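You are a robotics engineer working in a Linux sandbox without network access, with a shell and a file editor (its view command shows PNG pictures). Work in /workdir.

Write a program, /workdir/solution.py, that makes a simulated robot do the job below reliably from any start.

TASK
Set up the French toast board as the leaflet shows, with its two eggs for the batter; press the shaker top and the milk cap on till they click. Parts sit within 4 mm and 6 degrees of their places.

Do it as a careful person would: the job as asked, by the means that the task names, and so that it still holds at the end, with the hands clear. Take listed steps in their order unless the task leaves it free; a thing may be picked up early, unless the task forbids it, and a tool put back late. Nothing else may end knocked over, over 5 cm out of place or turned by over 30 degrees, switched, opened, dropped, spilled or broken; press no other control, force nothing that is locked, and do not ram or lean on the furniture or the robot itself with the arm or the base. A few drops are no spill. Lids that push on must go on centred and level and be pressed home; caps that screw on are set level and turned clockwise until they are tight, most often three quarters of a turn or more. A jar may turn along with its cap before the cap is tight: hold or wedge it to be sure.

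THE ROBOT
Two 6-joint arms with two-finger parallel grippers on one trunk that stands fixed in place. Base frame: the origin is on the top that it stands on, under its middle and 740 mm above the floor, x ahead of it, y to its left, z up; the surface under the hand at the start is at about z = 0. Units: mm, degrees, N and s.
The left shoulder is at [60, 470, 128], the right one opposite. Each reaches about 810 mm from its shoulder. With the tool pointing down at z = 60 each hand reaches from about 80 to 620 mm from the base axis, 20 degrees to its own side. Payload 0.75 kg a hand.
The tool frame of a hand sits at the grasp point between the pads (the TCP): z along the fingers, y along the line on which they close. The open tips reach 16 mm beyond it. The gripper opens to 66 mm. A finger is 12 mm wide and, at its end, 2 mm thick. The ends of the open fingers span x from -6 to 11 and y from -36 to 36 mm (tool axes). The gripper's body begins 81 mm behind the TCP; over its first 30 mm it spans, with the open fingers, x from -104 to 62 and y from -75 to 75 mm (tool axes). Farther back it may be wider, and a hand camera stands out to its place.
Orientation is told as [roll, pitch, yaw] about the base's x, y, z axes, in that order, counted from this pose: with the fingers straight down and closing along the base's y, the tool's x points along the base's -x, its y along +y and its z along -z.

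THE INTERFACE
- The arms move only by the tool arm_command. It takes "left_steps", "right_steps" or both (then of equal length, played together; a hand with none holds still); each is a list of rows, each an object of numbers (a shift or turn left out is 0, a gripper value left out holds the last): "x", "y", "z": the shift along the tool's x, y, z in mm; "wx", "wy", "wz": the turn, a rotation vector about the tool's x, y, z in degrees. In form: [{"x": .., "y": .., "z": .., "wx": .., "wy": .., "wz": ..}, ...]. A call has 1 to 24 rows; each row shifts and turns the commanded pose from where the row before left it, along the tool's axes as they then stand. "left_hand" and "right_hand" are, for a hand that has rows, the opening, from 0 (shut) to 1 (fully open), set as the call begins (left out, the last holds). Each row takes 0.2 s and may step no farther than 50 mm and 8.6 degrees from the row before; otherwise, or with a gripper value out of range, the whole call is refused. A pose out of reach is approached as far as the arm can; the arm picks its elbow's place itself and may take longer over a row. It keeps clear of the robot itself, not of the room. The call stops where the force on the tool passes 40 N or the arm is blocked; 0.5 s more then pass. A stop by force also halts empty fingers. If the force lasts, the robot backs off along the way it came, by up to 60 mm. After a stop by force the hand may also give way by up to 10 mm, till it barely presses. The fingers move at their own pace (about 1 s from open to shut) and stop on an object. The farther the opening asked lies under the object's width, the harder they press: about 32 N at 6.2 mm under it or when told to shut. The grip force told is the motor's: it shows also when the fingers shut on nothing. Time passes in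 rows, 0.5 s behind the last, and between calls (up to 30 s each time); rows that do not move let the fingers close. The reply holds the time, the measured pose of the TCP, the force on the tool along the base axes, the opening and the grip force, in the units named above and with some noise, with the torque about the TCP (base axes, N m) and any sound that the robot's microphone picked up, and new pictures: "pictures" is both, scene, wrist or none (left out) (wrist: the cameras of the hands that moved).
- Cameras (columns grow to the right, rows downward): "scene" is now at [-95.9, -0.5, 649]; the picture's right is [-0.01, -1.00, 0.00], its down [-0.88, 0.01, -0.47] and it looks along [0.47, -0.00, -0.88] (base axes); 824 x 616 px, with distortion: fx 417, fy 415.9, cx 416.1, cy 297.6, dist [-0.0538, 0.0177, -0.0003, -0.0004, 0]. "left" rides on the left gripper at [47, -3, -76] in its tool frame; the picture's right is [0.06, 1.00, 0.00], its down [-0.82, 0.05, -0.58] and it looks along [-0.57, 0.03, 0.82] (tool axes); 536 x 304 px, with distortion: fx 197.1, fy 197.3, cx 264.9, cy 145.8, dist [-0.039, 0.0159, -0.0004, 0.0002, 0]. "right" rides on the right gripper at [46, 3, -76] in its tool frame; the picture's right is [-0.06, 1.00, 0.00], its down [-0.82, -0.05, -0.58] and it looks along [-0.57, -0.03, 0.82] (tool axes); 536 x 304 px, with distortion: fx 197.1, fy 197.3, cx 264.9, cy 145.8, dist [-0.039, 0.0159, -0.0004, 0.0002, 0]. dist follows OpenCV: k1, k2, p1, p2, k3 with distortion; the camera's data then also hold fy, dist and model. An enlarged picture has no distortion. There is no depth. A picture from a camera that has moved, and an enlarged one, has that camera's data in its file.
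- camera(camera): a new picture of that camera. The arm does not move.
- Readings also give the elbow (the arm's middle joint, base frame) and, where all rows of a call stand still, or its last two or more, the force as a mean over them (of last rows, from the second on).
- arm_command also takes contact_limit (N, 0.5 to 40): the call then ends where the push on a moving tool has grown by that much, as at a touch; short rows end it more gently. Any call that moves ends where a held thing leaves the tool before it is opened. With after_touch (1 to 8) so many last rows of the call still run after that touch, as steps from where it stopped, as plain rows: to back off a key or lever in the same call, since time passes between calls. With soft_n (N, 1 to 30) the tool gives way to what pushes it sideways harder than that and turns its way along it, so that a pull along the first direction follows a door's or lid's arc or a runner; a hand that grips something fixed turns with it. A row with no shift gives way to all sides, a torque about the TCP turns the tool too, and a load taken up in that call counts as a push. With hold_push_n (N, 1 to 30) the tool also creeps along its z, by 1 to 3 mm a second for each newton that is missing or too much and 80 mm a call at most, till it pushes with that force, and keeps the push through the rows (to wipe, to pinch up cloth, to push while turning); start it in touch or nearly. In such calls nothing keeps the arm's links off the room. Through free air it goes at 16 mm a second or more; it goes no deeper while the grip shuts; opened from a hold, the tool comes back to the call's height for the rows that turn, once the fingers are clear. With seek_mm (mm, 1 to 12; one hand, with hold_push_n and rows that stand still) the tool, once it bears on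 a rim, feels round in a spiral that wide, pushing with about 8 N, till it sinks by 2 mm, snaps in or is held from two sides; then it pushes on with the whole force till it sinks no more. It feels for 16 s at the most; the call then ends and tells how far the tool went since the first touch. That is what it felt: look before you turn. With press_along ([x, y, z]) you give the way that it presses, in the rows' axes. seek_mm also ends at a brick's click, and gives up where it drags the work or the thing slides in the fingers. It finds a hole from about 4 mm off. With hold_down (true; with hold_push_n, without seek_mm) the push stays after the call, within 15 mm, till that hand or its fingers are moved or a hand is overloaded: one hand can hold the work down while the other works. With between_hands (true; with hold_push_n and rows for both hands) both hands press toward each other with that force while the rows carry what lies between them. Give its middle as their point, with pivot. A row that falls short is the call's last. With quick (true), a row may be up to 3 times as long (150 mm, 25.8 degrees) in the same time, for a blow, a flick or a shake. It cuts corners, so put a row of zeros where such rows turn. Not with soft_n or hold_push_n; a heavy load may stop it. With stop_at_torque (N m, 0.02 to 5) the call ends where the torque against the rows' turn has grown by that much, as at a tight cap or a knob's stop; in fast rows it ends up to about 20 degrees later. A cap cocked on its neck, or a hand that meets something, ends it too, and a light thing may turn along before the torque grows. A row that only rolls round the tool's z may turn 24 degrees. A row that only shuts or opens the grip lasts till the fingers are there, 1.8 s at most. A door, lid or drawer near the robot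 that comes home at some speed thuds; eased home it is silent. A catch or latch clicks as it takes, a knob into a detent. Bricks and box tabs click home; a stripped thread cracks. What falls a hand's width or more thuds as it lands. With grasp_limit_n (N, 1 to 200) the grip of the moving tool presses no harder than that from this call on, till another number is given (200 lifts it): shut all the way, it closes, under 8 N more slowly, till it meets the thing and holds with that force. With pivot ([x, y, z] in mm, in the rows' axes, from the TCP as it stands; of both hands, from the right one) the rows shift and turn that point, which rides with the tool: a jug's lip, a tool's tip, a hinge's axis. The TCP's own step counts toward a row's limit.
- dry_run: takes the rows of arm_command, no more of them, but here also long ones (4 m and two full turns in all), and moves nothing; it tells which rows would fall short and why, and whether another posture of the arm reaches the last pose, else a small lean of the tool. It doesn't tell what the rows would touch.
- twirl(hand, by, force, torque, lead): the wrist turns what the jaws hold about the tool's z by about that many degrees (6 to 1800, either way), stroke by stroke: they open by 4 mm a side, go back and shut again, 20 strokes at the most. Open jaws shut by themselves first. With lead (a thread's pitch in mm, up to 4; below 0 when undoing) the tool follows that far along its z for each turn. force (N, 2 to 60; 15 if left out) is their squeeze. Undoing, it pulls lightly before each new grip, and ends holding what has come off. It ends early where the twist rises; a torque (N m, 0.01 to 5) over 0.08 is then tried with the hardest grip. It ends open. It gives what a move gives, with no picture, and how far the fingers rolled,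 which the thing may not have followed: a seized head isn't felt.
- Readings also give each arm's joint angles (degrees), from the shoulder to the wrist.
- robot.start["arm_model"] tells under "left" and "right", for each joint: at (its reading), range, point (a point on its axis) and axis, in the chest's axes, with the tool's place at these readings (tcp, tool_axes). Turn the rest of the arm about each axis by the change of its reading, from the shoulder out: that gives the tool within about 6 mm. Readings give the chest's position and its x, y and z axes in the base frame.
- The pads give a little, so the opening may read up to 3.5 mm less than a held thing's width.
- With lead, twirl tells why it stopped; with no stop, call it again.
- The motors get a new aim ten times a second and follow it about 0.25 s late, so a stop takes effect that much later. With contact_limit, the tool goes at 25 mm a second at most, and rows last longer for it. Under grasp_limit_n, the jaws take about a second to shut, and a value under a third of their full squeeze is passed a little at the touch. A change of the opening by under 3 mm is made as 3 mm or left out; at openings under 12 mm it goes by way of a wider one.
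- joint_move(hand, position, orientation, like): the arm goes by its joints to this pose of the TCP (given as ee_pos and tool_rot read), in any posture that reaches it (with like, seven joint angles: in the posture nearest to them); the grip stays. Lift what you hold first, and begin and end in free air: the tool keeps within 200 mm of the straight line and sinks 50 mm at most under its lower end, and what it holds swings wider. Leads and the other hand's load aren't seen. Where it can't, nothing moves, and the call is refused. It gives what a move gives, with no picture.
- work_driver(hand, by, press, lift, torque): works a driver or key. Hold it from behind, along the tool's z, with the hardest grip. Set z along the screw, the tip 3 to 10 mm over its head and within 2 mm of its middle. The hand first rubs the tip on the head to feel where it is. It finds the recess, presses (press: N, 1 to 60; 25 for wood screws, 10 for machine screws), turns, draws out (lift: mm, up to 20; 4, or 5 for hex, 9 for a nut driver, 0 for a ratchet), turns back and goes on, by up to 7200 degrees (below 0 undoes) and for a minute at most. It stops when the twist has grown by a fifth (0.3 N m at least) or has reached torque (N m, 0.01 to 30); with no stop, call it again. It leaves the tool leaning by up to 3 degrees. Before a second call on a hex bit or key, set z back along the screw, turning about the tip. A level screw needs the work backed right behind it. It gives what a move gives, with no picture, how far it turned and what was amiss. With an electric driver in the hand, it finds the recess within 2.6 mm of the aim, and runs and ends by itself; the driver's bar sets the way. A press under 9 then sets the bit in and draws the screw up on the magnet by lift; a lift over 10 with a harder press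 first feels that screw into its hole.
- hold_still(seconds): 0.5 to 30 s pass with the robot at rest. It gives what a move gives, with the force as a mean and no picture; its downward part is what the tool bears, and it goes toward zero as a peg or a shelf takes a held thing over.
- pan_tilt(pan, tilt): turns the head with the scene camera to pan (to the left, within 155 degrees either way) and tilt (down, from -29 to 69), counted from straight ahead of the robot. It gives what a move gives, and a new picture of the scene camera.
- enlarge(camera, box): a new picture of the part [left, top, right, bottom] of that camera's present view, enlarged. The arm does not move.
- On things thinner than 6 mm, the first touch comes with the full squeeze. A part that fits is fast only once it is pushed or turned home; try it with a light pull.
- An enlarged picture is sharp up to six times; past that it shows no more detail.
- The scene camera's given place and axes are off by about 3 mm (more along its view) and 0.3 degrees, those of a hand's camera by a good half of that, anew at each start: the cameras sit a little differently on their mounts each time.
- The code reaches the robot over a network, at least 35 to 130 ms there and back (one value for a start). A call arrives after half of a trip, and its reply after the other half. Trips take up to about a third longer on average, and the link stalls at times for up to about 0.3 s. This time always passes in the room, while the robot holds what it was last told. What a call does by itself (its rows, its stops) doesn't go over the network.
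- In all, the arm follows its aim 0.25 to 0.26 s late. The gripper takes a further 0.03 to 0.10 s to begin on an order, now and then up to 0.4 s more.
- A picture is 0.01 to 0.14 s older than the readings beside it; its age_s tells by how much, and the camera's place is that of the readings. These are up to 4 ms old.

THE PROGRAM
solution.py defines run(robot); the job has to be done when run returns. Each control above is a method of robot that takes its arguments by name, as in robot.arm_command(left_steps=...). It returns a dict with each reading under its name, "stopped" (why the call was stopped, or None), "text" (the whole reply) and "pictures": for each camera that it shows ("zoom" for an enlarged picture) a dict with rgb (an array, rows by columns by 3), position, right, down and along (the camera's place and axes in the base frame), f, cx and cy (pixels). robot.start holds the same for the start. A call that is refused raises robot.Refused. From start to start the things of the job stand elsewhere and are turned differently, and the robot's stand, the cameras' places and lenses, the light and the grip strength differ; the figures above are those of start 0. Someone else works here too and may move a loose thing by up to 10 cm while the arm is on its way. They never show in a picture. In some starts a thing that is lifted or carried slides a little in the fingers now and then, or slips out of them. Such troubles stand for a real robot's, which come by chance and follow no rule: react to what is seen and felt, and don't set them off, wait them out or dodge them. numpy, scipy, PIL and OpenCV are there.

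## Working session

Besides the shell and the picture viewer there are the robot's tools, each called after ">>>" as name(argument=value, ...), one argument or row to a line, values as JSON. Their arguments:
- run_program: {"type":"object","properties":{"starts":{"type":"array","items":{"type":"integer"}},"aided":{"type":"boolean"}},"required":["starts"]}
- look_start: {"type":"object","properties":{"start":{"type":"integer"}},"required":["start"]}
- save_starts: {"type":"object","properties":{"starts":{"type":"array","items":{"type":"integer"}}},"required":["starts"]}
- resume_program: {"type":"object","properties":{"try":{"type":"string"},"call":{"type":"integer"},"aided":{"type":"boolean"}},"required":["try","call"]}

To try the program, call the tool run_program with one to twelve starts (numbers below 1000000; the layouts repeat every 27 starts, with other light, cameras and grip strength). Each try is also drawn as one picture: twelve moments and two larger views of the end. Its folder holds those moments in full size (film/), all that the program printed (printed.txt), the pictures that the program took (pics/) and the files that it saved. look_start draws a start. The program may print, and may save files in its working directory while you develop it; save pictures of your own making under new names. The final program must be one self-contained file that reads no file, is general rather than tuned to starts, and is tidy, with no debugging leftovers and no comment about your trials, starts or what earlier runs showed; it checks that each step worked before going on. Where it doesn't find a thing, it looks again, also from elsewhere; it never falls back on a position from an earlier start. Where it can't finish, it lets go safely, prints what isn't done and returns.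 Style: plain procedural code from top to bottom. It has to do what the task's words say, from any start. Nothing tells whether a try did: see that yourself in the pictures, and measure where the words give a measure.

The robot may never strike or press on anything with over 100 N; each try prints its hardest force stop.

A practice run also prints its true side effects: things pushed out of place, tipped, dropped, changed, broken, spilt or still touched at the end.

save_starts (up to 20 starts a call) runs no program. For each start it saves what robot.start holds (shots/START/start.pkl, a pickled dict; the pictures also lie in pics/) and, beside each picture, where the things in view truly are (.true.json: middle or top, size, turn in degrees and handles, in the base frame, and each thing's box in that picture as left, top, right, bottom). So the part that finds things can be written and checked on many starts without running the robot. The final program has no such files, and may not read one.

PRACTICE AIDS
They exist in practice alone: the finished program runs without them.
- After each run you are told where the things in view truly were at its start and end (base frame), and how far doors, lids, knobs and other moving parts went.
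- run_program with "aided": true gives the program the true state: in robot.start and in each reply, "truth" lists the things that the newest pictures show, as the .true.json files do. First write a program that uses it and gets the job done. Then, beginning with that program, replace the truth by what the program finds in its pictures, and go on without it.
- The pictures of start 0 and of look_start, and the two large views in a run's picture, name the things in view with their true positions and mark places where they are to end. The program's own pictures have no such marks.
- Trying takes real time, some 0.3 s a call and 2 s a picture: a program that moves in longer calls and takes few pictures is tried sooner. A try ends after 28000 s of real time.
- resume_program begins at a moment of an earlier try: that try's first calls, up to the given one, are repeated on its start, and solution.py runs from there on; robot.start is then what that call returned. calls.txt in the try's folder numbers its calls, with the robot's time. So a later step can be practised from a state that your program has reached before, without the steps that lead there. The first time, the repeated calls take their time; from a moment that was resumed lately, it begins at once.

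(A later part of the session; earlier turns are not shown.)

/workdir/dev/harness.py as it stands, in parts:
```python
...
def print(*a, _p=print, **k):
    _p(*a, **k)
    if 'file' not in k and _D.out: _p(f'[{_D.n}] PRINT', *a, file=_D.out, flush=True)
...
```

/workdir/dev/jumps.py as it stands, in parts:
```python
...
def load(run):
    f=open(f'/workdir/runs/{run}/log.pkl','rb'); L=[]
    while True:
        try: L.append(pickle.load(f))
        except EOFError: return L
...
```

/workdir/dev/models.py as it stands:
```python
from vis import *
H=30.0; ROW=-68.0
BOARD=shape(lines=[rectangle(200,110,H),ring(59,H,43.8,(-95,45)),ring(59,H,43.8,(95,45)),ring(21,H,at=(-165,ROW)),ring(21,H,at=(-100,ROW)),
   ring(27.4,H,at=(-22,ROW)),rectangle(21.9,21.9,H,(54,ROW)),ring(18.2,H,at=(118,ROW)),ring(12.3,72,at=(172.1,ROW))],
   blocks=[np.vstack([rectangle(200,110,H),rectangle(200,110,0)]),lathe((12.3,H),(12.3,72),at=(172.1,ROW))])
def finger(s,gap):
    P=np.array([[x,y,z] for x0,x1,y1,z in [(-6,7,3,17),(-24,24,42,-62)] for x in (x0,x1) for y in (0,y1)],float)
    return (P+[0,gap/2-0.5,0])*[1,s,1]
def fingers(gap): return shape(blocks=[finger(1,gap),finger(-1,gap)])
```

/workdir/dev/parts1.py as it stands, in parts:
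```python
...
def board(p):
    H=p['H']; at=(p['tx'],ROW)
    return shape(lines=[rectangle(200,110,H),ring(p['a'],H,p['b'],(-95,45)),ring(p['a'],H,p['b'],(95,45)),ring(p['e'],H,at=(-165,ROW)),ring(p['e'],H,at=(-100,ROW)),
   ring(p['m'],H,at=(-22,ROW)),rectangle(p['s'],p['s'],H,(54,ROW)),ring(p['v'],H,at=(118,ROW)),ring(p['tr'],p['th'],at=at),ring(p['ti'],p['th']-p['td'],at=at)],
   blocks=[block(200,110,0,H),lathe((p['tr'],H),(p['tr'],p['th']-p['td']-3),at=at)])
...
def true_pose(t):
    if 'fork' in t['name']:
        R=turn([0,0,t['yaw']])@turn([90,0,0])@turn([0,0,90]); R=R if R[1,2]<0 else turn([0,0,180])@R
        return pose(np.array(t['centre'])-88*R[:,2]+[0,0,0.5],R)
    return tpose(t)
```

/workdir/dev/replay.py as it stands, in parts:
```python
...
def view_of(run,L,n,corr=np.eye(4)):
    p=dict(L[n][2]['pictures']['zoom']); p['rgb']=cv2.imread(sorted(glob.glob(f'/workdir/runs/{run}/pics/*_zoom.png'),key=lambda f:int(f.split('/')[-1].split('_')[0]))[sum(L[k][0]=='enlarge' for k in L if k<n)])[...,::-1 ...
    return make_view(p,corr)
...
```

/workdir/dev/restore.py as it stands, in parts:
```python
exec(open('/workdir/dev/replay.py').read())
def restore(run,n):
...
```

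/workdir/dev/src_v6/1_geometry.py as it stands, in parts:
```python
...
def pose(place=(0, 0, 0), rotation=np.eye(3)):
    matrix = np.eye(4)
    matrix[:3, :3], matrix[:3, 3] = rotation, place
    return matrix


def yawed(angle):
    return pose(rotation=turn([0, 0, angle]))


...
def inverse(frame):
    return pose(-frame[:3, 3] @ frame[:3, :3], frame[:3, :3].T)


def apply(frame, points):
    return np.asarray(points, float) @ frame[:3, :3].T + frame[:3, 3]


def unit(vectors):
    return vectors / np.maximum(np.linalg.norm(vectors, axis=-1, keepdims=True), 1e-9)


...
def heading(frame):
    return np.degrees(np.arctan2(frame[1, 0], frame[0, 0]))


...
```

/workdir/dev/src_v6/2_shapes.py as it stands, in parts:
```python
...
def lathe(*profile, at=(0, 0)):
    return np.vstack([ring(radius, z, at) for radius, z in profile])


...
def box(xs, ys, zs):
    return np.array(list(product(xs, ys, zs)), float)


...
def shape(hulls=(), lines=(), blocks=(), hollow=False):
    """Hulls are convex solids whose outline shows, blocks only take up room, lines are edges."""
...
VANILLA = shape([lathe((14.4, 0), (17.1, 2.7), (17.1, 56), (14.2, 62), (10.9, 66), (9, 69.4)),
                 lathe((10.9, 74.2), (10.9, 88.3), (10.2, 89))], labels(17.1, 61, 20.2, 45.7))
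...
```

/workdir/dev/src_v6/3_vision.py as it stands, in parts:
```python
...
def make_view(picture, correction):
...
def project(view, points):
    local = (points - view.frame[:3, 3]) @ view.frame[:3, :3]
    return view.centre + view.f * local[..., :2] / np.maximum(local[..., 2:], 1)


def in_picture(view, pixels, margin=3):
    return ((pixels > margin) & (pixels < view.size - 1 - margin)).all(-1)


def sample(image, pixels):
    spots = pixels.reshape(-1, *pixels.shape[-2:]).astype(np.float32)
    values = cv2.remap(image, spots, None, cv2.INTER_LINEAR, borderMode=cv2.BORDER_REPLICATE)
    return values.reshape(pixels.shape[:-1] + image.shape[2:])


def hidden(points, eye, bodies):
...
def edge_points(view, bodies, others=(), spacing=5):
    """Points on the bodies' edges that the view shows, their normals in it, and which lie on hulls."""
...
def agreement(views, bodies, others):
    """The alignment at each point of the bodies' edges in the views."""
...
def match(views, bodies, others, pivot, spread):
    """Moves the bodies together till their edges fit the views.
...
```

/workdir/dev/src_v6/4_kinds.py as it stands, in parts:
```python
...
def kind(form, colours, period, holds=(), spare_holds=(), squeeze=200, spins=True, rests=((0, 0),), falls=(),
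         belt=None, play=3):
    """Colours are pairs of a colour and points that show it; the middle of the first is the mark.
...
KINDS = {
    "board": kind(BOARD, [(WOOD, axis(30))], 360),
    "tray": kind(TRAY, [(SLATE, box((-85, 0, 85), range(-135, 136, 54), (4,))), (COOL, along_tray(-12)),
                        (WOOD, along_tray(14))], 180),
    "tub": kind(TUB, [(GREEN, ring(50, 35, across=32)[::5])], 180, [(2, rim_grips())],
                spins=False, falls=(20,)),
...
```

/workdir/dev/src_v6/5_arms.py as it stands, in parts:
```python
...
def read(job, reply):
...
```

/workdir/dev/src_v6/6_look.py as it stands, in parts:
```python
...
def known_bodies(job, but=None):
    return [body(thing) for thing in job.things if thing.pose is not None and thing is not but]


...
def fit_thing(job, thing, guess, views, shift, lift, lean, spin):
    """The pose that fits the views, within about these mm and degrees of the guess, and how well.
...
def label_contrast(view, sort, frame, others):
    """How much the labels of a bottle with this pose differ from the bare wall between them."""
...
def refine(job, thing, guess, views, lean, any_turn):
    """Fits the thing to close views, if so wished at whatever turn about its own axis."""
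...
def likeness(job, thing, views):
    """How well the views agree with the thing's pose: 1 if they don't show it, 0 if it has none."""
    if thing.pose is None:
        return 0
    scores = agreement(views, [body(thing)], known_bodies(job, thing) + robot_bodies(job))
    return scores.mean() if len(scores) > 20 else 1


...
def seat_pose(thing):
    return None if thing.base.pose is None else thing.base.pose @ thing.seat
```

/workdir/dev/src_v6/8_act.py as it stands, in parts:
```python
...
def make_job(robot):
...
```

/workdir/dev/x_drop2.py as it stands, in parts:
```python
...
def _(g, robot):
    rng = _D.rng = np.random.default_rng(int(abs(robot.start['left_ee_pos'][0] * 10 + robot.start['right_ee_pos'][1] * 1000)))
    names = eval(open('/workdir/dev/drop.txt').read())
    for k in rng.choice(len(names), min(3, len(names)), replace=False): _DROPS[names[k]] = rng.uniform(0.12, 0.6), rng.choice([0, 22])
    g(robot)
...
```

View /workdir/dev/a.png

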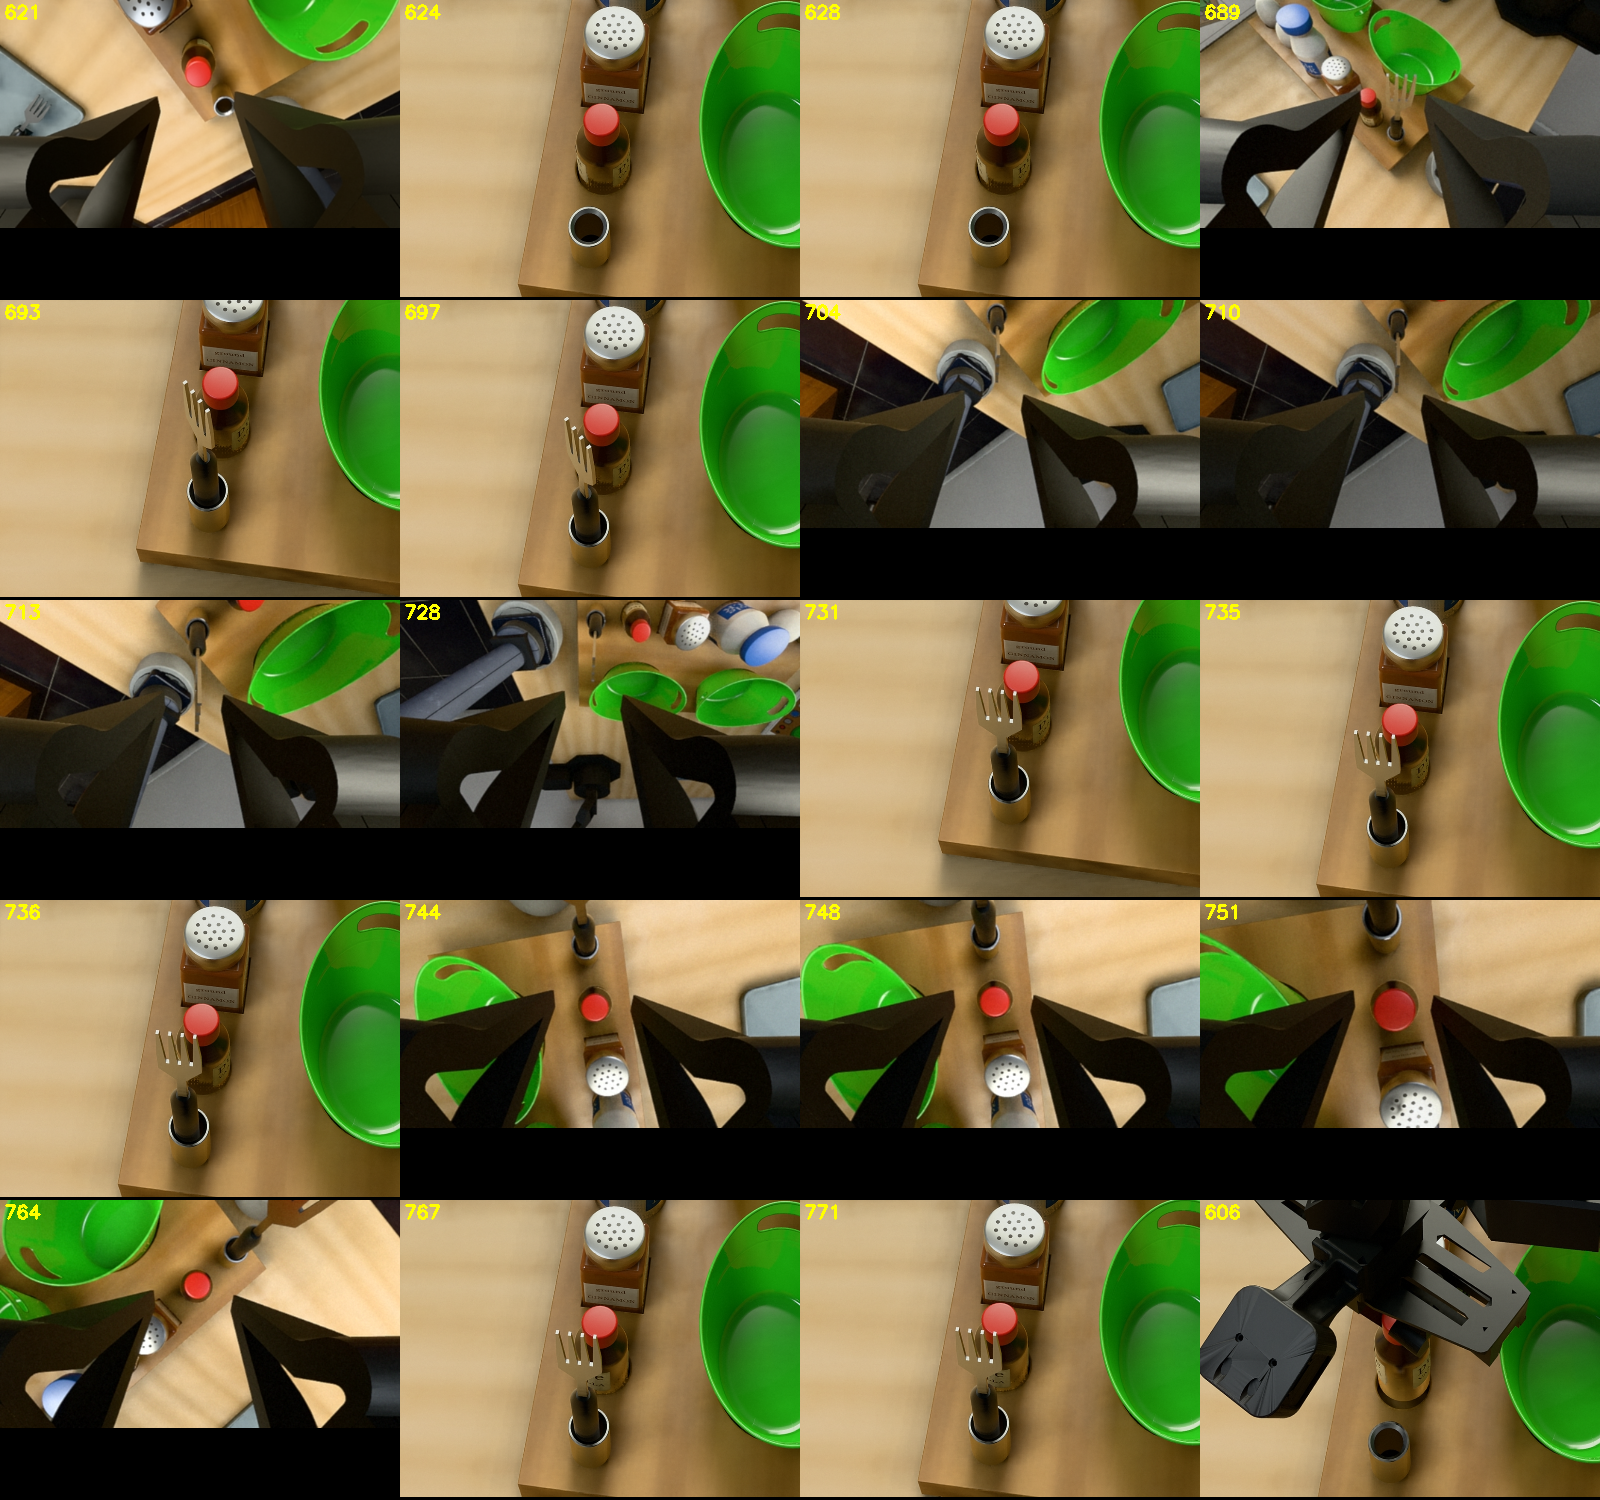

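```bash
cd /workdir; cat runs/040_start245/pics/735_zoom.json; echo; cat dev/parts1.py | head -40; ls dev/src; grep -n "hidden(" dev/src/*.py; grep -n "solids" dev/src/*.py
cat > dev/t245.py <<'EOF'
import sys,json,glob
exec(''.join(open(f).read() for f in sorted(glob.glob((sys.argv[1] if len(sys.argv)>1 else '/workdir/dev/src')+'/[1-8]_*.py'))))
np.set_printoptions(linewidth=200, suppress=True, precision=2)
def view(n,corr=np.eye(4)):
    p=json.load(open(f'/workdir/runs/040_start245/pics/{n}_zoom.json')); p['rgb']=cv2.imread(f'/workdir/runs/040_start245/pics/{n}_zoom.png')[...,::-1]
    return make_view(p,corr)
job=make_job(None); robot_bodies=lambda job:[]
job.board.pose=pose([273,-65,0])@yawed(172)
for p in job.parts: p.pose=seat_pose(p)
v=view(733); f=match([v],known_bodies(job),[],np.array([273,-65,30.]),np.diag([4,4,4,.4,.4,.6])); L=inverse(f.change); print('level',f.share)
van,fork=job.parts[-2:]; fork.pose=fit_thing(job,fork,fork.pose,[view(731,L)],2.5,2.5,2.5,8).pose
for n,reg in ((628,626),(697,695),(735,733),(771,769)):
    keep=fork.pose
    if n==628: fork.pose=None
    if n==697:
        fork.pose=max((fit_thing(job,fork,keep@yawed(a),[view(693,L)],2.5,2.5,2.5,8) for a in range(0,180,20)),key=lambda f:f.share).pose
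    vs=[view(n,L)]
    like=likeness(job,van,[view(reg,L)]); fit=refine(job,van,van.pose,vs,0.2,False); anyt=refine(job,van,seat_pose(van),vs,1,True)
    print(n,f'like {like:.2f} near: trust {fit.trust:.2f} yaw {heading(fit.pose)%180:.0f}  any turn: trust {anyt.trust:.2f} yaw {heading(anyt.pose)%180:.0f}')
    fork.pose=keep
EOF
python3 dev/t245.py
```

```text
{"position": [-87.0, -0.0, 658.8], "right": [-0.0004, -1.0, 0.0], "down": [-0.8097, 0.0003, -0.5868], "along": [0.5868, -0.0003, -0.8097], "f": 2051.6, "cx": 471.6, "cy": -161.1, "age_s": 0.027}
from models import *
def egg_profile(R,Hh,k,k2):
    t=np.linspace(0,np.pi,25); c=-np.cos(t)
    return [(max(R*s*(1-k*c_+k2*c_*c_),0.01),Hh/2*(1+c_)) for s,c_ in zip(np.sin(t),c)]
def oval(a,b,z,rise=0,e=0,e2=0,n=72):
    t=np.arange(n)*2*np.pi/n; k=1+e/100*np.sin(2*t)**2
    return np.stack([a*np.cos(t)*k,b*np.sin(t)*k,z+rise*np.cos(t)**2+e2*np.sin(2*t)**2],1)
def labels(r,half,z0,z1):
    t=np.radians(np.linspace(-half,half,25)); arc=np.stack([r*np.sin(t),r*np.cos(t),0*t],1)
    loop=np.vstack([arc+[0,0,z0],arc[::-1]+[0,0,z1]])
    return [loop,loop*[-1,-1,1]]
def block(a,b,z0,z1,r=0): return np.vstack([rectangle(a,b,z0,r=r),rectangle(a,b,z1,r=r)])
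def fork(p):
    w=p['w']; g=p['g']; tw=(2*w-3*g)/4
    pts=[(p['n'],p['z2']),(p['n'],p['z3']),(w,p['z4'])]
    for k in range(2):
        y=w-k*(tw+g); pts+=[(y,p['z5']),(y-tw/2+p['tip'],176),(y-tw/2-p['tip'],176),(y-tw,p['z5'])]
    half=np.array([(0,y,z) for y,z in pts])
    return shape(round=[lathe((p['r0'],0),(p['r'],p['c']),(p['rb'],p['z1']),(p['r1'],p['z2']))],lines=[np.vstack([half,(half*[1,-1,1])[::-1]])])
def board(p):
    H=p['H']; at=(p['tx'],ROW)
    return shape(lines=[rectangle(200,110,H),ring(p['a'],H,p['b'],(-95,45)),ring(p['a'],H,p['b'],(95,45)),ring(p['e'],H,at=(-165,ROW)),ring(p['e'],H,at=(-100,ROW)),
   ring(p['m'],H,at=(-22,ROW)),rectangle(p['s'],p['s'],H,(54,ROW)),ring(p['v'],H,at=(118,ROW)),ring(p['tr'],p['th'],at=at),ring(p['ti'],p['th']-p['td'],at=at)],
   blocks=[block(200,110,0,H),lathe((p['tr'],H),(p['tr'],p['th']-p['td']-3),at=at)])
TR=dict(a=105,b=155,r=12,z=10,i=1.5,h=12,i0=1,zs=5)
def tray(p): return shape(round=[np.vstack([rectangle(p['b']-p['i0'],p['a']-p['i0'],0,r=p['r']-p['i0']),rectangle(p['b'],p['a'],p['zs'],r=p['r']),rectangle(p['b'],p['a'],p['z'],r=p['r']),rectangle(p['b']-p['i'],p['a']-p['i'],p['h'],r=p['r']-p['i'])])[:,[1,0,2]]])
MODELS={
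'station board':(board,dict(H=30,a=59,b=43.8,e=21,m=27.4,s=21.9,v=18.2,tx=172,tr=12.3,th=72,ti=8.8,td=2)),
'white egg':(lambda p:shape(round=[lathe(*egg_profile(p['r'],p['h'],p['k']/20,p['k2']/20))]),dict(r=21.5,h=56,k=2,k2=0)),
'small milk bottle':(lambda p:shape(round=[lathe((p['r']-p['b'],0),(p['r'],p['b']),(p['r'],p['z1']),(p['r2'],78),(p['rn'],p['z3'])),lathe((p['rn'],p['z3']),(p['rn'],p['zf'])),lathe((p['rf'],p['zf']),(p['rf'],p['h']-p['c']),(p['rf']-p['c'],p['h']))],lines=labels(p['r'],p['A'],p['za'],p['zb'])),
   dict(r=26,b=2,z1=70,r2=23.5,rn=16,z3=94,zf=103,rf=18,c=1.2,h=110,A=47,za=24,zb=54)),
'square cinnamon shaker':(lambda p:shape(round=[np.vstack([rectangle(p['a']-p['b'],p['a']-p['b'],0,r=0.3),block(p['a'],p['a'],p['b'],p['zb']-p['b'],p['b']),rectangle(p['a']-p['b'],p['a']-p['b'],p['zb'],r=0.3)]),lathe((p['rn'],p['zb']),(p['rn'],p['h']-p['c']),(p['rn']-p['c'],p['h']))],
     lines=[ring(p['ri'],p['h'])]+[np.array([[-p['w'],p['a'],p['za']],[p['w'],p['a'],p['za']],[p['w'],p['a'],p['zc']],[-p['w'],p['a'],p['zc']]])@turn([0,0,a]) for a in (0,90,180,270)]),
   dict(a=20.7,b=2,zb=66,rn=17.5,c=1.2,h=79,ri=15,w=18.5,za=17,zc=47)),
'vanilla bottle':(lambda p:shape(round=[lathe((p['r']-p['b'],0),(p['r'],p['b']),(p['r'],p['z1']),(p['r2'],62),(p['r3'],66),(9,p['z4'])),lathe((p['rc'],p['zc']),(p['rc'],p['h']-p['c']),(p['rc']-p['c'],p['h']))],lines=labels(p['r'],p['A'],p['za'],p['zb'])),
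   dict(r=17,b=2,z1=55,r2=15.3,r3=12.5,z4=70,rc=11.5,zc=73,c=1,h=89,A=55,za=15,zb=43)),
'milk bottle cap':(lambda p:shape(round=[lathe((p['r'],0),(p['r'],p['h']))],lines=[ring(p['r'],p['h'])]),dict(r=20.5,h=12.5)),
'shaker top':(lambda p:shape(round=[lathe((p['r'],0),(p['r'],p['h1']))],lines=[ring(p['r'],p['h1'])]),dict(r=20,h1=14,h2=15.6,h=16.5)),
'dipping tub':(lambda p:shape(round=[np.vstack([oval(p['a0']-3,p['b0']-3,0,e=p['e0']),oval(p['a0'],p['b0'],p['z0'],e=p['e0']),oval(p['a'],p['b'],p['z'],p['rise'],p['e'],p['e2']),oval(p['a'],p['b'],p['z']-p['t'],p['rise'],p['e'],p['e2'])])],lines=[oval(p['ai'],p['bi'],p['z']-p['ti'],p['rise'],p['e'],p['e2'])]),
   dict(a0=55,b0=40.5,z0=3,a=81.5,b=54.5,z=63.5,rise=13.5,e=0,e0=0,e2=0,t=1,ai=81,bi=54,ti=1.5)),
1_geometry.py
2_shapes.py
3_vision.py
4_kinds.py
5_arms.py
6_look.py
7_plan.py
8_act.py
dev/src/3_vision.py:29:def hidden(points, eye, bodies):
dev/src/3_vision.py:71:    shown = in_picture(view, project(view, points)) & ~hidden(points, eye, [*bodies, *others])
dev/src/6_look.py:92:    shown = (facing > 0.15) & in_picture(view, pixels) & ~hidden(points, view.frame[:3, 3], others)
dev/src/6_look.py:155:            spots = spots[~hidden(spots, eye, known_bodies(job) + robot_bodies(job))]
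dev/src/2_shapes.py:32:    """Hulls are convex solids whose outline shows, blocks only take up room, lines are edges."""
dev/src/2_shapes.py:33:    solids = []
dev/src/2_shapes.py:37:        solids.append(Record(points=points, planes=planes, middle=middle,
dev/src/2_shapes.py:39:    return Record(hulls=hulls, lines=lines, solids=solids,
dev/src/3_vision.py:34:        for solid in form.solids:
dev/src/7_plan.py:26:        for solid in form.solids:
dev/src/7_plan.py:57:def wire(solids, spacing):
dev/src/7_plan.py:60:    for corners in solids:
dev/src/7_plan.py:68:LINK_WIRES = [wire([solid.points for solid in link.solids], 25) for link in (UPPER_ARM, FOREARM)]
dev/src/7_plan.py:73:    solids = [finger for gap in gaps for finger in fingers(gap)]
dev/src/7_plan.py:74:    return np.vstack([*solids, wire(solids, 4)])
dev/src/7_plan.py:219:    load = wire([solid.points for solid in form.solids] + [form.points], 8)
level 0.8289182923653812
628 like 0.53 near: trust 0.80 yaw 172  any turn: trust 0.78 yaw 115
697 like 0.46 near: trust 0.77 yaw 172  any turn: trust 0.78 yaw 130
735 like 0.35 near: trust 0.70 yaw 172  any turn: trust 0.72 yaw 115
771 like 0.35 near: trust 0.67 yaw 169  any turn: trust 0.67 yaw 139
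```

```bash
cd /workdir; cat >> dev/t245.py <<'EOF'
fork.pose=None
v=view(628,L); T=refine(job,van,van.pose,[v],0.2,False).pose; others=known_bodies(job,van)
for a in range(0,180,9):
    F=T@yawed(a); print(a, f'{label_contrast(v,van.kind,F,others):.2f}', f'{agreement([v],[(VANILLA,F)],others).sum():.1f}')
im=np.clip(v.image-25,0,255).astype(np.uint8)[...,::-1].copy(); raw=im.copy()
for a,b in project(v,apply(T,van.kind.belt)): cv2.circle(im,(int(a*16),int(b*16)),12,(0,255,255),-1,cv2.LINE_AA,4)
for a,b in project(v,edge_points(v,[(VANILLA,T)],others)[0]): cv2.circle(im,(int(a*16),int(b*16)),12,(255,0,255),-1,cv2.LINE_AA,4)
cv2.imwrite('/workdir/dev/a.png',cv2.resize(np.hstack([raw[190:420,320:520],im[190:420,320:520]]),None,fx=3.5,fy=3.5,interpolation=cv2.INTER_CUBIC))
EOF
python3 dev/t245.py; cat dev/testsurvey.py; ls shots | wc -l; ls -d runs/*/ | wc -l; ls runs/*/log.pkl | wc -l; df -h /workdir | tail -1; nproc
```

```text
level 0.8289182923653812
628 like 0.53 near: trust 0.80 yaw 172  any turn: trust 0.78 yaw 115
697 like 0.46 near: trust 0.77 yaw 172  any turn: trust 0.78 yaw 130
735 like 0.35 near: trust 0.70 yaw 172  any turn: trust 0.72 yaw 115
771 like 0.35 near: trust 0.67 yaw 169  any turn: trust 0.67 yaw 139
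0 6.02 190.5
9 6.97 172.6
18 4.46 173.4
27 2.77 166.1
36 1.13 166.6
45 0.34 165.2
54 0.04 168.4
63 0.06 164.3
72 0.02 158.2
81 0.03 156.9
90 0.09 149.2
99 0.00 150.5
108 2.13 148.2
117 8.72 154.1
126 9.16 165.4
135 8.10 169.3
144 4.12 166.6
153 2.91 166.3
162 1.12 168.9
171 0.61 168.7
import sys,pickle,json,glob,time,os
sys.path.insert(0,'/workdir/dev')
from parts1 import true_pose
exec(''.join(open(f).read() for f in sorted(glob.glob('/workdir/dev/src/[1-8]_*.py'))))
np.set_printoptions(linewidth=200, suppress=True, precision=1)
NAMES={'station board':'board','egg tray':'tray','milk and spice tray':'tray','dipping tub':'tub','vanilla bottle':'vanilla','milk bottle cap':'cap','square cinnamon shaker':'shaker','small milk bottle':'milk','white egg':'egg','beating fork':'fork','shaker top':'top'}
class Fake:
    def __init__(s,p): s.p=p; s.n=0
    def enlarge(s,camera,box):
        p=s.p; s.n+=1; k=min(824/(box[2]-box[0]),2.0); K=np.array([[p['f'],0,p['cx']],[0,p['fy'],p['cy']],[0,0,1]])
        K2=np.array([[p['f']*k,0,(p['cx']-box[0])*k],[0,p['f']*k,(p['cy']-box[1])*k],[0,0,1]])
        m=cv2.initUndistortRectifyMap(K,np.array(p['dist']),None,K2,(int((box[2]-box[0])*k),int((box[3]-box[1])*k)),cv2.CV_32FC1)
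        return {'pictures':{'zoom':dict(p,rgb=cv2.remap(p['rgb'],*m,cv2.INTER_CUBIC),f=K2[0,0],cx=K2[0,2],cy=K2[1,2])}}
_ft=fit_thing; last={}
def fit_thing(job,thing,*a):
    r=_ft(job,thing,*a); last.setdefault(id(thing),[]).append(r); return r
for s in eval(sys.argv[1]):
    st=pickle.load(open(f'/workdir/shots/{s}/start.pkl','rb')); tr=json.load(open(glob.glob(f'/workdir/shots/{s}/pics/*scene.true.json')[0]))['things']
    job=make_job(Fake(st['pictures']['scene'])); job.whole=st['pictures']['scene']; read(job,st); t0=time.time(); last.clear()
    if len(sys.argv)>2: job.things=job.things[:int(sys.argv[2])]
    survey(job); line=[]
    for t in job.things:
        Ts=[apply(true_pose(x),t.kind.mark) for x in tr if NAMES.get(x['name'])==t.name]
        wrong=max([r.share for r in last.get(id(t),[]) if min([np.linalg.norm(apply(r.pose,t.kind.mark)-T) for T in Ts]+[999])>25]+[0])
        if t.pose is None: line.append(f"{t.name[:3]}:NONE({max([r.share for r in last.get(id(t),[])]+[0]):.2f})"); continue
        e=min(np.linalg.norm(apply(t.pose,t.kind.mark)-T) for T in Ts) if Ts else 999
        line.append((f"{t.name[:3]}:{max(r.share for r in last[id(t)]):.2f}"+(f"/{wrong:.2f}" if wrong else '')).replace('0.','.')+(f'!!{e:.0f}' if e>12 else ''))
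    print(s,*line,job.robot.n,round(time.time()-t0),flush=True)
40
192
142
/dev/vda        252G   24G   58G  29% /
2
```

View /workdir/dev/a.png

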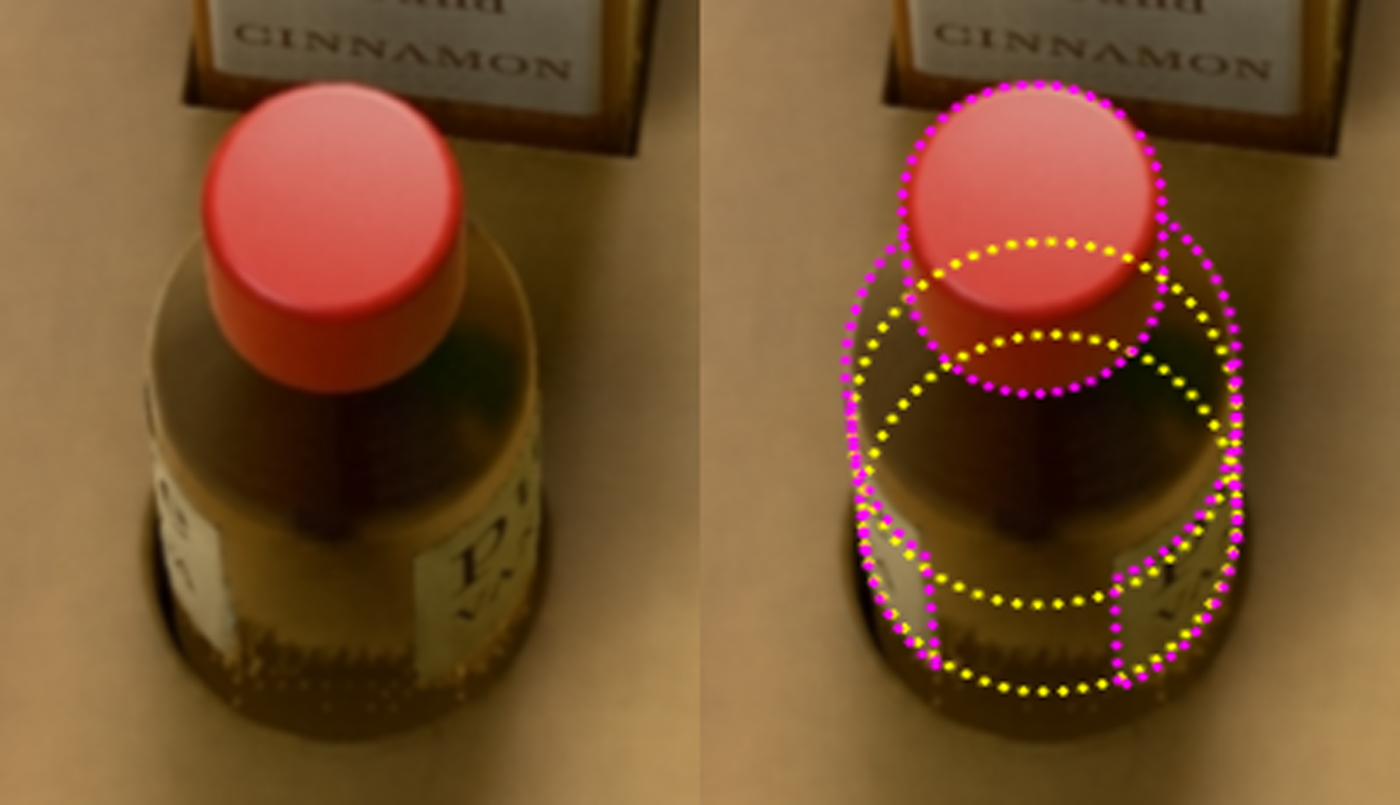

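```bash
cd /workdir; sed -n '40,70p' dev/parts1.py; cat > dev/turnset.py <<'EOF'
"""Collects close scene views of the bottles with their true poses."""
exec(open('/workdir/dev/replay.py').read())
NAMES={'station board':'board','dipping tub':'tub','vanilla bottle':'vanilla','milk bottle cap':'cap','square cinnamon shaker':'shaker','small milk bottle':'milk','white egg':'egg','beating fork':'fork','shaker top':'top'}
out=[]
for path in sorted(glob.glob('/workdir/runs/*/log.pkl')):
    run=path.split('/')[-2]
    try: L=load(run)
    except Exception as e: print(run,'bad',e); continue
    files=sorted(glob.glob(f'/workdir/runs/{run}/pics/*_zoom.png'),key=lambda f:int(f.split('/')[-1].split('_')[0]))
    calls=[n for n in sorted(L) if L[n][0]=='enlarge']
    if len(files)!=len(calls): continue
    seen=set(); ee=None; order=sorted(L); fi=dict(zip(calls,files))
    for n in order:
        name,kw,r=L[n]
        if 'left_ee_pos' in r: ee=(r['left_ee_pos'],r['right_ee_pos'])
        if name!='enlarge' or kw['camera']!='scene' or not r.get('truth') or ee is None: continue
        if np.linalg.norm(np.subtract(ee[0],[200,560,260]))>60 or np.linalg.norm(np.subtract(ee[1],[250,-480,300]))>60: continue
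        p=r['pictures']['zoom']
        if p['f']<1300: continue
        things=[(NAMES[t['name']],true_pose(t),t.get('tilt') or 0) for t in r['truth'] if t['name'] in NAMES and 'centre' in t]
        ax=np.column_stack([p[k] for k in ('right','down','along')])
        for k,(nm,T,ti) in enumerate(things):
            if nm not in ('milk','vanilla') or ti>3: continue
            loc=(apply(T,KINDS[nm].form.points)-p['position'])@ax; uv=loc[:,:2]/loc[:,2:]*p['f']+[p['cx'],p['cy']]
            if uv.min()<0 or uv[:,0].max()>824 or uv[:,1].max()>616: continue
            near=sum(np.linalg.norm(U[:2,3]-T[:2,3])<90 for _,U,_ in things)
            key=(nm,*np.round(T[:2,3]/8),round(heading(T)/10),near)
            if key in seen: continue
            seen.add(key); out.append(dict(run=run,n=n,file=fi[n],p={a:p[a] for a in p if a!='truth'},things=things,k=k,name=nm))
pickle.dump(out,open('/workdir/dev/turnset.pkl','wb')); print(len(out),sum(o['name']=='milk' for o in out))
EOF
time python3 dev/turnset.py
```

```text
   dict(a0=55,b0=40.5,z0=3,a=81.5,b=54.5,z=63.5,rise=13.5,e=0,e0=0,e2=0,t=1,ai=81,bi=54,ti=1.5)),
'egg tray':(tray,TR),'milk and spice tray':(tray,TR),
'beating fork':(fork,dict(r0=5.5,r=7.5,rb=7.5,c=3,z1=84,r1=5,z2=90,n=3,z3=114,z4=130,z5=136,w=11.5,g=2.5,tip=0.7)),
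}
def true_pose(t):
    if 'fork' in t['name']:
        R=turn([0,0,t['yaw']])@turn([90,0,0])@turn([0,0,90]); R=R if R[1,2]<0 else turn([0,0,180])@R
        return pose(np.array(t['centre'])-88*R[:,2]+[0,0,0.5],R)
    return tpose(t)
739 444
real	0m12.083s
user	0m11.718s
sys	0m0.190s
```

```bash
cd /workdir; cat > dev/turncurves.py <<'EOF'
exec(open('/workdir/dev/replay.py').read())
S=pickle.load(open('/workdir/dev/turnset.pkl','rb')); out=[]; part=int(sys.argv[1])
for o in S[part::2]:
    p=dict(o['p']); p['rgb']=cv2.imread(o['file'])[...,::-1]; v=make_view(p,np.eye(4)); sort=KINDS[o['name']]; T=o['things'][o['k']][1]
    board=[U for nm,U,_ in o['things'] if nm=='board']
    others=[]
    for i,(nm,U,ti) in enumerate(o['things']):
        if i==o['k']: continue
        if nm=='fork' and apply(U,[0,0,88])[2]>80: U=pose(apply(U,[0,0,88])-[0,0,88])@yawed(heading(board[0]) if board else 0)
        others.append((KINDS[nm].form,U))
    G=T
    for s in (4,2.5):
        f=match([v],[(sort.form,G)],others,apply(G,sort.mark),np.diag([s,s,s,.3,.3,1])); G=f.change@G
    if f.share<0.5: continue
    G=G@yawed(heading(T)-heading(G))
    # as the program has it: the pose fitted while the turn is still unknown
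    H=G@yawed(np.random.default_rng(o['n']).uniform(0,180)); f=match([v],[(sort.form,H)],others,apply(H,sort.mark),np.diag([4,4,1.5,.2,.2,6])); H=f.change@H
    H=H@yawed(heading(T)-heading(H))
    A=range(0,180,3)
    c=[label_contrast(v,sort,H@yawed(a),others) for a in A]
    e=[agreement([v],[(sort.form,H@yawed(a))],others) for a in A]
    out.append(dict(o,G=G,H=H,others=[(nm,U) for i,(nm,U,_) in enumerate(o['things']) if i!=o['k']],oposes=[U for _,U in others],c=np.array(c),e=np.array([x.sum() for x in e]),cnt=np.array([len(x) for x in e])))
pickle.dump(out,open(f'/workdir/dev/turncurves{part}.pkl','wb')); print(len(out))
EOF
(OMP_NUM_THREADS=1 python3 dev/turncurves.py 0 & OMP_NUM_THREADS=1 python3 dev/turncurves.py 1; wait)
cat > dev/turneval.py <<'EOF'
import pickle,numpy as np
S=sum((pickle.load(open(f'/workdir/dev/turncurves{k}.pkl','rb')) for k in (0,1)),[])
A=np.arange(0,180,3); err=np.minimum(A,180-A)
rules={'contrast':lambda o:o['c'],'edges':lambda o:o['e']}
for w in (5,10,20,40): rules[f'e+{w}*c/max']=lambda o,w=w:o['e']+w*o['c']/(o['c'].max()+1e-9)
for name,r in rules.items():
    line=name.ljust(14)
    for nm in ('milk','vanilla'):
        for seated in (0,1):
            E=np.array([err[r(o).argmax()] for o in S if o['name']==nm and (o['G'][2,3]>11)==seated])
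            line+=f' | {nm} s{seated} n{len(E)} >6:{(E>6).sum()} >12:{(E>12).sum()}'
    print(line)
EOF
python3 dev/turneval.py
```

```text
369
370
contrast       | milk s0 n136 >6:0 >12:0 | milk s1 n308 >6:3 >12:3 | vanilla s0 n144 >6:2 >12:0 | vanilla s1 n151 >6:75 >12:73
edges          | milk s0 n136 >6:18 >12:18 | milk s1 n308 >6:94 >12:92 | vanilla s0 n144 >6:3 >12:2 | vanilla s1 n151 >6:78 >12:76
e+5*c/max      | milk s0 n136 >6:14 >12:12 | milk s1 n308 >6:56 >12:56 | vanilla s0 n144 >6:1 >12:0 | vanilla s1 n151 >6:69 >12:66
e+10*c/max     | milk s0 n136 >6:13 >12:11 | milk s1 n308 >6:24 >12:23 | vanilla s0 n144 >6:0 >12:0 | vanilla s1 n151 >6:62 >12:58
e+20*c/max     | milk s0 n136 >6:9 >12:5 | milk s1 n308 >6:5 >12:5 | vanilla s0 n144 >6:0 >12:0 | vanilla s1 n151 >6:48 >12:44
e+40*c/max     | milk s0 n136 >6:1 >12:0 | milk s1 n308 >6:2 >12:2 | vanilla s0 n144 >6:0 >12:0 | vanilla s1 n151 >6:56 >12:51
```

```bash
cd /workdir; cat > dev/turnshow.py <<'EOF'
exec(open('/workdir/dev/replay.py').read())
S=sum((pickle.load(open(f'/workdir/dev/turncurves{k}.pkl','rb')) for k in (0,1)),[])
A=np.arange(0,180,3); err=np.minimum(A,180-A)
B=[o for o in S if o['name']=='vanilla' and o['G'][2,3]>11 and err[o['c'].argmax()]>12][::4][:15]+[o for o in S if o['name']=='milk' and err[o['c'].argmax()]>12]
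ims=[]
for o in B:
    p=dict(o['p']); p['rgb']=cv2.imread(o['file'])[...,::-1]; v=make_view(p,np.eye(4)); sort=KINDS[o['name']]
    uv=project(v,apply(o['G'],sort.form.points)); c=(uv.min(0)+uv.max(0))/2; h=np.ptp(uv,axis=0).max()*0.6
    im=cv2.getRectSubPix(cv2.imread(o['file']),(int(1.5*h),int(2*h)),tuple(map(float,c))); im=cv2.resize(im,(255,340),interpolation=cv2.INTER_CUBIC)
    cv2.putText(im,f"{o['run'][-7:]} c{A[o['c'].argmax()]} e{A[o['e'].argmax()]}",(2,16),0,0.55,(0,255,255),2); ims.append(im)
while len(ims)%6: ims.append(ims[0]*0)
cv2.imwrite('/workdir/dev/a.png',np.vstack([np.hstack(ims[i:i+6]) for i in range(0,len(ims),6)]))
EOF
python3 dev/turnshow.py
```

```text
(no output)
```

View /workdir/dev/a.png

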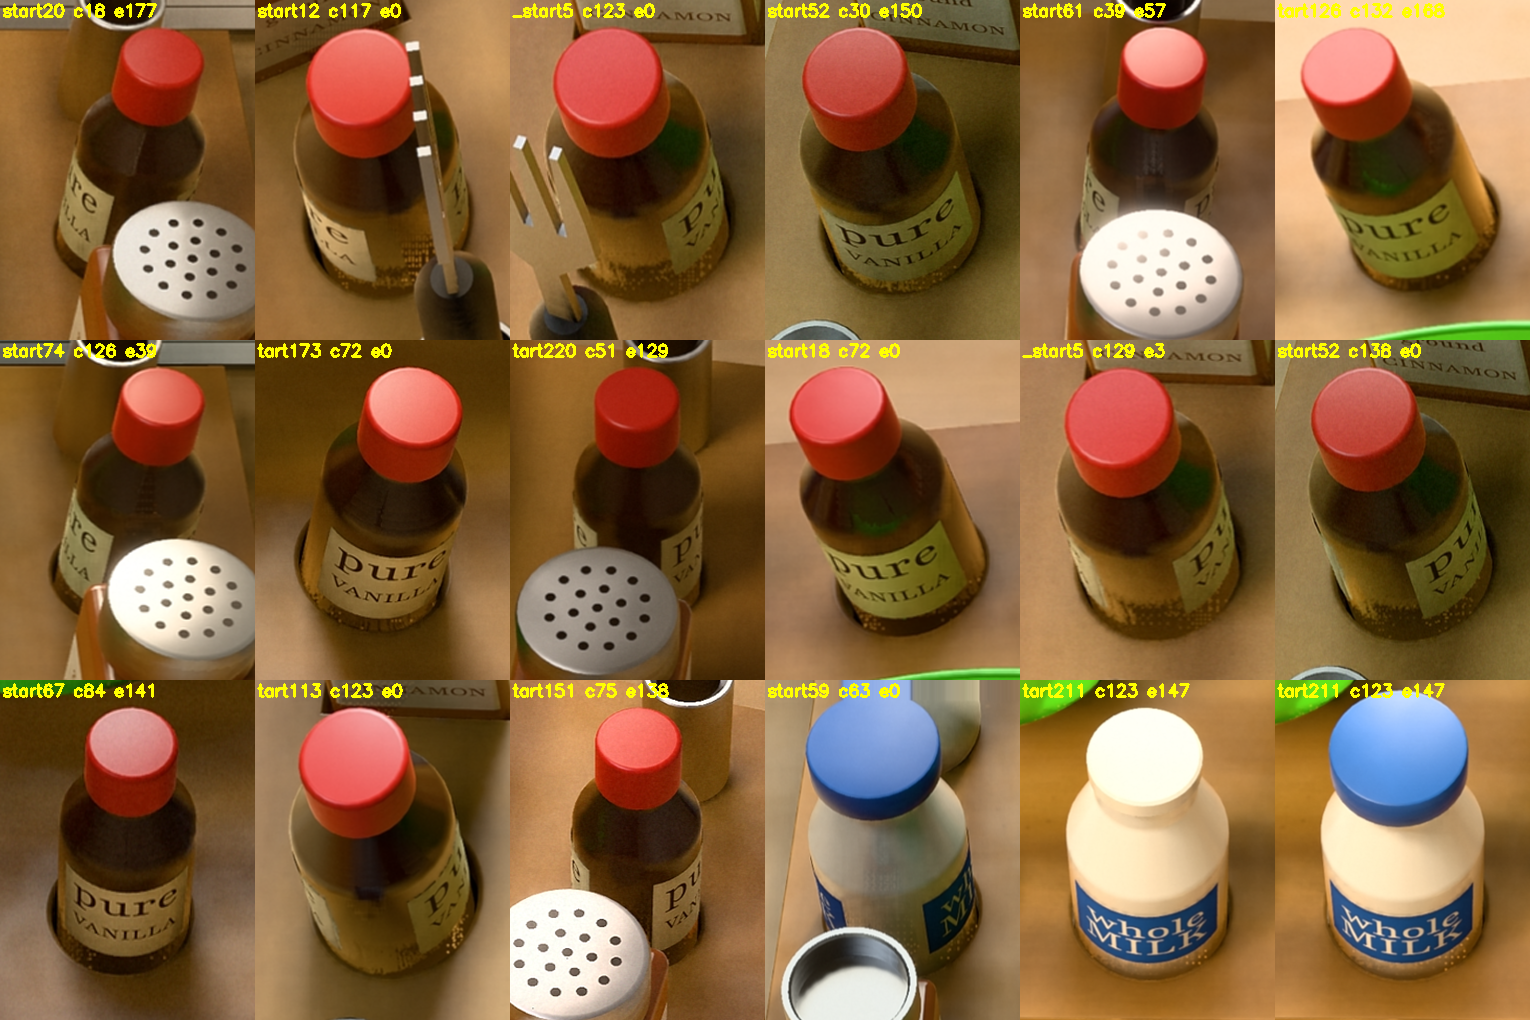

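```bash
cd /workdir; cat > dev/turnwrap.py <<'EOF'
exec(open('/workdir/dev/replay.py').read())
S=sum((pickle.load(open(f'/workdir/dev/turncurves{k}.pkl','rb')) for k in (0,1)),[])
HEAD=shape(blocks=[box((-1.5,1.5),(-12,12),(125,177)),box((-1.5,1.5),(-3.5,3.5),(90,125))])
for o in S:
    p=dict(o['p']); p['rgb']=cv2.imread(o['file'])[...,::-1]; v=make_view(p,np.eye(4))
    r=26 if o['name']=='milk' else 17.1; Z=np.arange(15,66)
    P=lathe(*((r,z) for z in Z)); T=o['H']; pts=apply(T,P); px=project(v,pts); eye=v.frame[:3,3]
    others=[(KINDS[nm].form,U) for (nm,_),U in zip(o['others'],o['oposes'])]+[(HEAD,U) for (nm,_),U in zip(o['others'],o['oposes']) if nm=='fork']
    o['facing']=(unit(P*[1,1,0])@T[:3,:3].T*unit(eye-pts)).sum(1).reshape(len(Z),60)
    o['shown']=(in_picture(v,px)&~hidden(pts,eye,others)).reshape(len(Z),60)
    o['tone']=np.log(sample(v.image,px)).reshape(len(Z),60,3)
pickle.dump(S,open('/workdir/dev/turnwrap.pkl','wb'))
EOF
python3 dev/turnwrap.py
cat > dev/turneval2.py <<'EOF'
import pickle,numpy as np
S=pickle.load(open('/workdir/dev/turnwrap.pkl','rb'))
A=np.arange(0,180,3); err=np.minimum(A,180-A); TH=np.radians(np.arange(0,360,6))
MASK=np.abs(np.sin(TH[None]-np.radians(A)[:,None]))>0.5   # turn x angle
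def printed(o,lo,hi,step,fmin,frac,clip):
    lo,hi=(lo+4,hi+10) if o['name']=='milk' else (lo,hi)
    sl=slice(lo-15,hi-15+1,step); t,sh,f=o['tone'][sl],o['shown'][sl]&(o['facing'][sl]>fmin),o['facing'][sl]
    d=np.linalg.norm(np.diff(t,axis=0),axis=2); ok=sh[1:]&sh[:-1]
    if ok.sum()<10: return np.zeros(len(A))
    if clip: d=np.minimum(d,clip*d[ok].mean())
    return (2*MASK-1)@(((d-frac*d[ok].mean())*ok).sum(0))
def report(name,r):
    line=name.ljust(34)
    for nm in ('milk','vanilla'):
        for seated in (0,1):
            E=np.array([err[r(o).argmax()] for o in S if o['name']==nm and (o['G'][2,3]>11)==seated])
            line+=f' | {nm[:3]}{seated} >6:{(E>6).sum():3d} >12:{(E>12).sum():3d} >21:{(E>21).sum():3d}'
    print(line)
if __name__=='__main__':
    for lo,hi in ((24,50),(28,50),(24,44),(40,50)):
      for step in (1,2):
        for frac in (0.5,0.7):
            report(f'{lo} {hi} {step} {frac}',lambda o:printed(o,lo,hi,step,0.15,frac,0))
EOF
python3 dev/turneval2.py
```

```text
24 50 1 0.5                        | mil0 >6:  0 >12:  0 >21:  0 | mil1 >6: 77 >12:  2 >21:  0 | van0 >6: 70 >12: 69 >21: 14 | van1 >6: 86 >12: 66 >21: 50
24 50 1 0.7                        | mil0 >6:  0 >12:  0 >21:  0 | mil1 >6:109 >12: 55 >21:  0 | van0 >6: 63 >12: 63 >21:  4 | van1 >6: 79 >12: 70 >21: 40
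24 50 2 0.5                        | mil0 >6:  0 >12:  0 >21:  0 | mil1 >6: 74 >12:  1 >21:  0 | van0 >6:113 >12:112 >21: 14 | van1 >6: 96 >12: 68 >21: 49
24 50 2 0.7                        | mil0 >6:  0 >12:  0 >21:  0 | mil1 >6:105 >12: 49 >21:  0 | van0 >6:108 >12:108 >21:  3 | van1 >6:120 >12:103 >21: 41
28 50 1 0.5                        | mil0 >6:  0 >12:  0 >21:  0 | mil1 >6: 55 >12:  6 >21:  0 | van0 >6: 50 >12: 50 >21:  7 | van1 >6: 80 >12: 64 >21: 44
28 50 1 0.7                        | mil0 >6:  1 >12:  1 >21:  0 | mil1 >6:122 >12:101 >21:  0 | van0 >6: 45 >12: 45 >21:  1 | van1 >6: 74 >12: 61 >21: 30
28 50 2 0.5                        | mil0 >6:  0 >12:  0 >21:  0 | mil1 >6: 32 >12:  4 >21:  0 | van0 >6: 88 >12: 86 >21:  8 | van1 >6: 92 >12: 70 >21: 46
28 50 2 0.7                        | mil0 >6:  0 >12:  0 >21:  0 | mil1 >6:118 >12: 97 >21:  0 | van0 >6: 83 >12: 82 >21:  2 | van1 >6:111 >12: 95 >21: 29
24 44 1 0.5                        | mil0 >6:  4 >12:  4 >21:  0 | mil1 >6:210 >12: 52 >21:  0 | van0 >6:104 >12:104 >21: 44 | van1 >6: 74 >12: 65 >21: 30
24 44 1 0.7                        | mil0 >6: 22 >12: 22 >21:  0 | mil1 >6:221 >12:130 >21:  0 | van0 >6:107 >12:107 >21: 16 | van1 >6:101 >12: 95 >21: 33
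24 44 2 0.5                        | mil0 >6:  1 >12:  1 >21:  0 | mil1 >6:221 >12: 65 >21:  0 | van0 >6:119 >12:119 >21: 26 | van1 >6: 88 >12: 79 >21: 36
24 44 2 0.7                        | mil0 >6: 16 >12: 16 >21:  0 | mil1 >6:230 >12:133 >21:  0 | van0 >6:126 >12:126 >21:  6 | van1 >6:123 >12:117 >21: 35
40 50 1 0.5                        | mil0 >6:  0 >12:  0 >21:  0 | mil1 >6:  1 >12:  1 >21:  0 | van0 >6: 40 >12: 35 >21:  7 | van1 >6: 58 >12: 42 >21: 29
40 50 1 0.7                        | mil0 >6:  0 >12:  0 >21:  0 | mil1 >6: 35 >12: 31 >21:  0 | van0 >6: 26 >12: 25 >21:  0 | van1 >6: 54 >12: 45 >21: 26
40 50 2 0.5                        | mil0 >6:  0 >12:  0 >21:  0 | mil1 >6:  1 >12:  1 >21:  0 | van0 >6: 66 >12: 59 >21:  5 | van1 >6: 59 >12: 39 >21: 28
40 50 2 0.7                        | mil0 >6:  0 >12:  0 >21:  0 | mil1 >6: 17 >12: 16 >21:  0 | van0 >6: 53 >12: 53 >21:  0 | van1 >6:113 >12: 95 >21: 26
```

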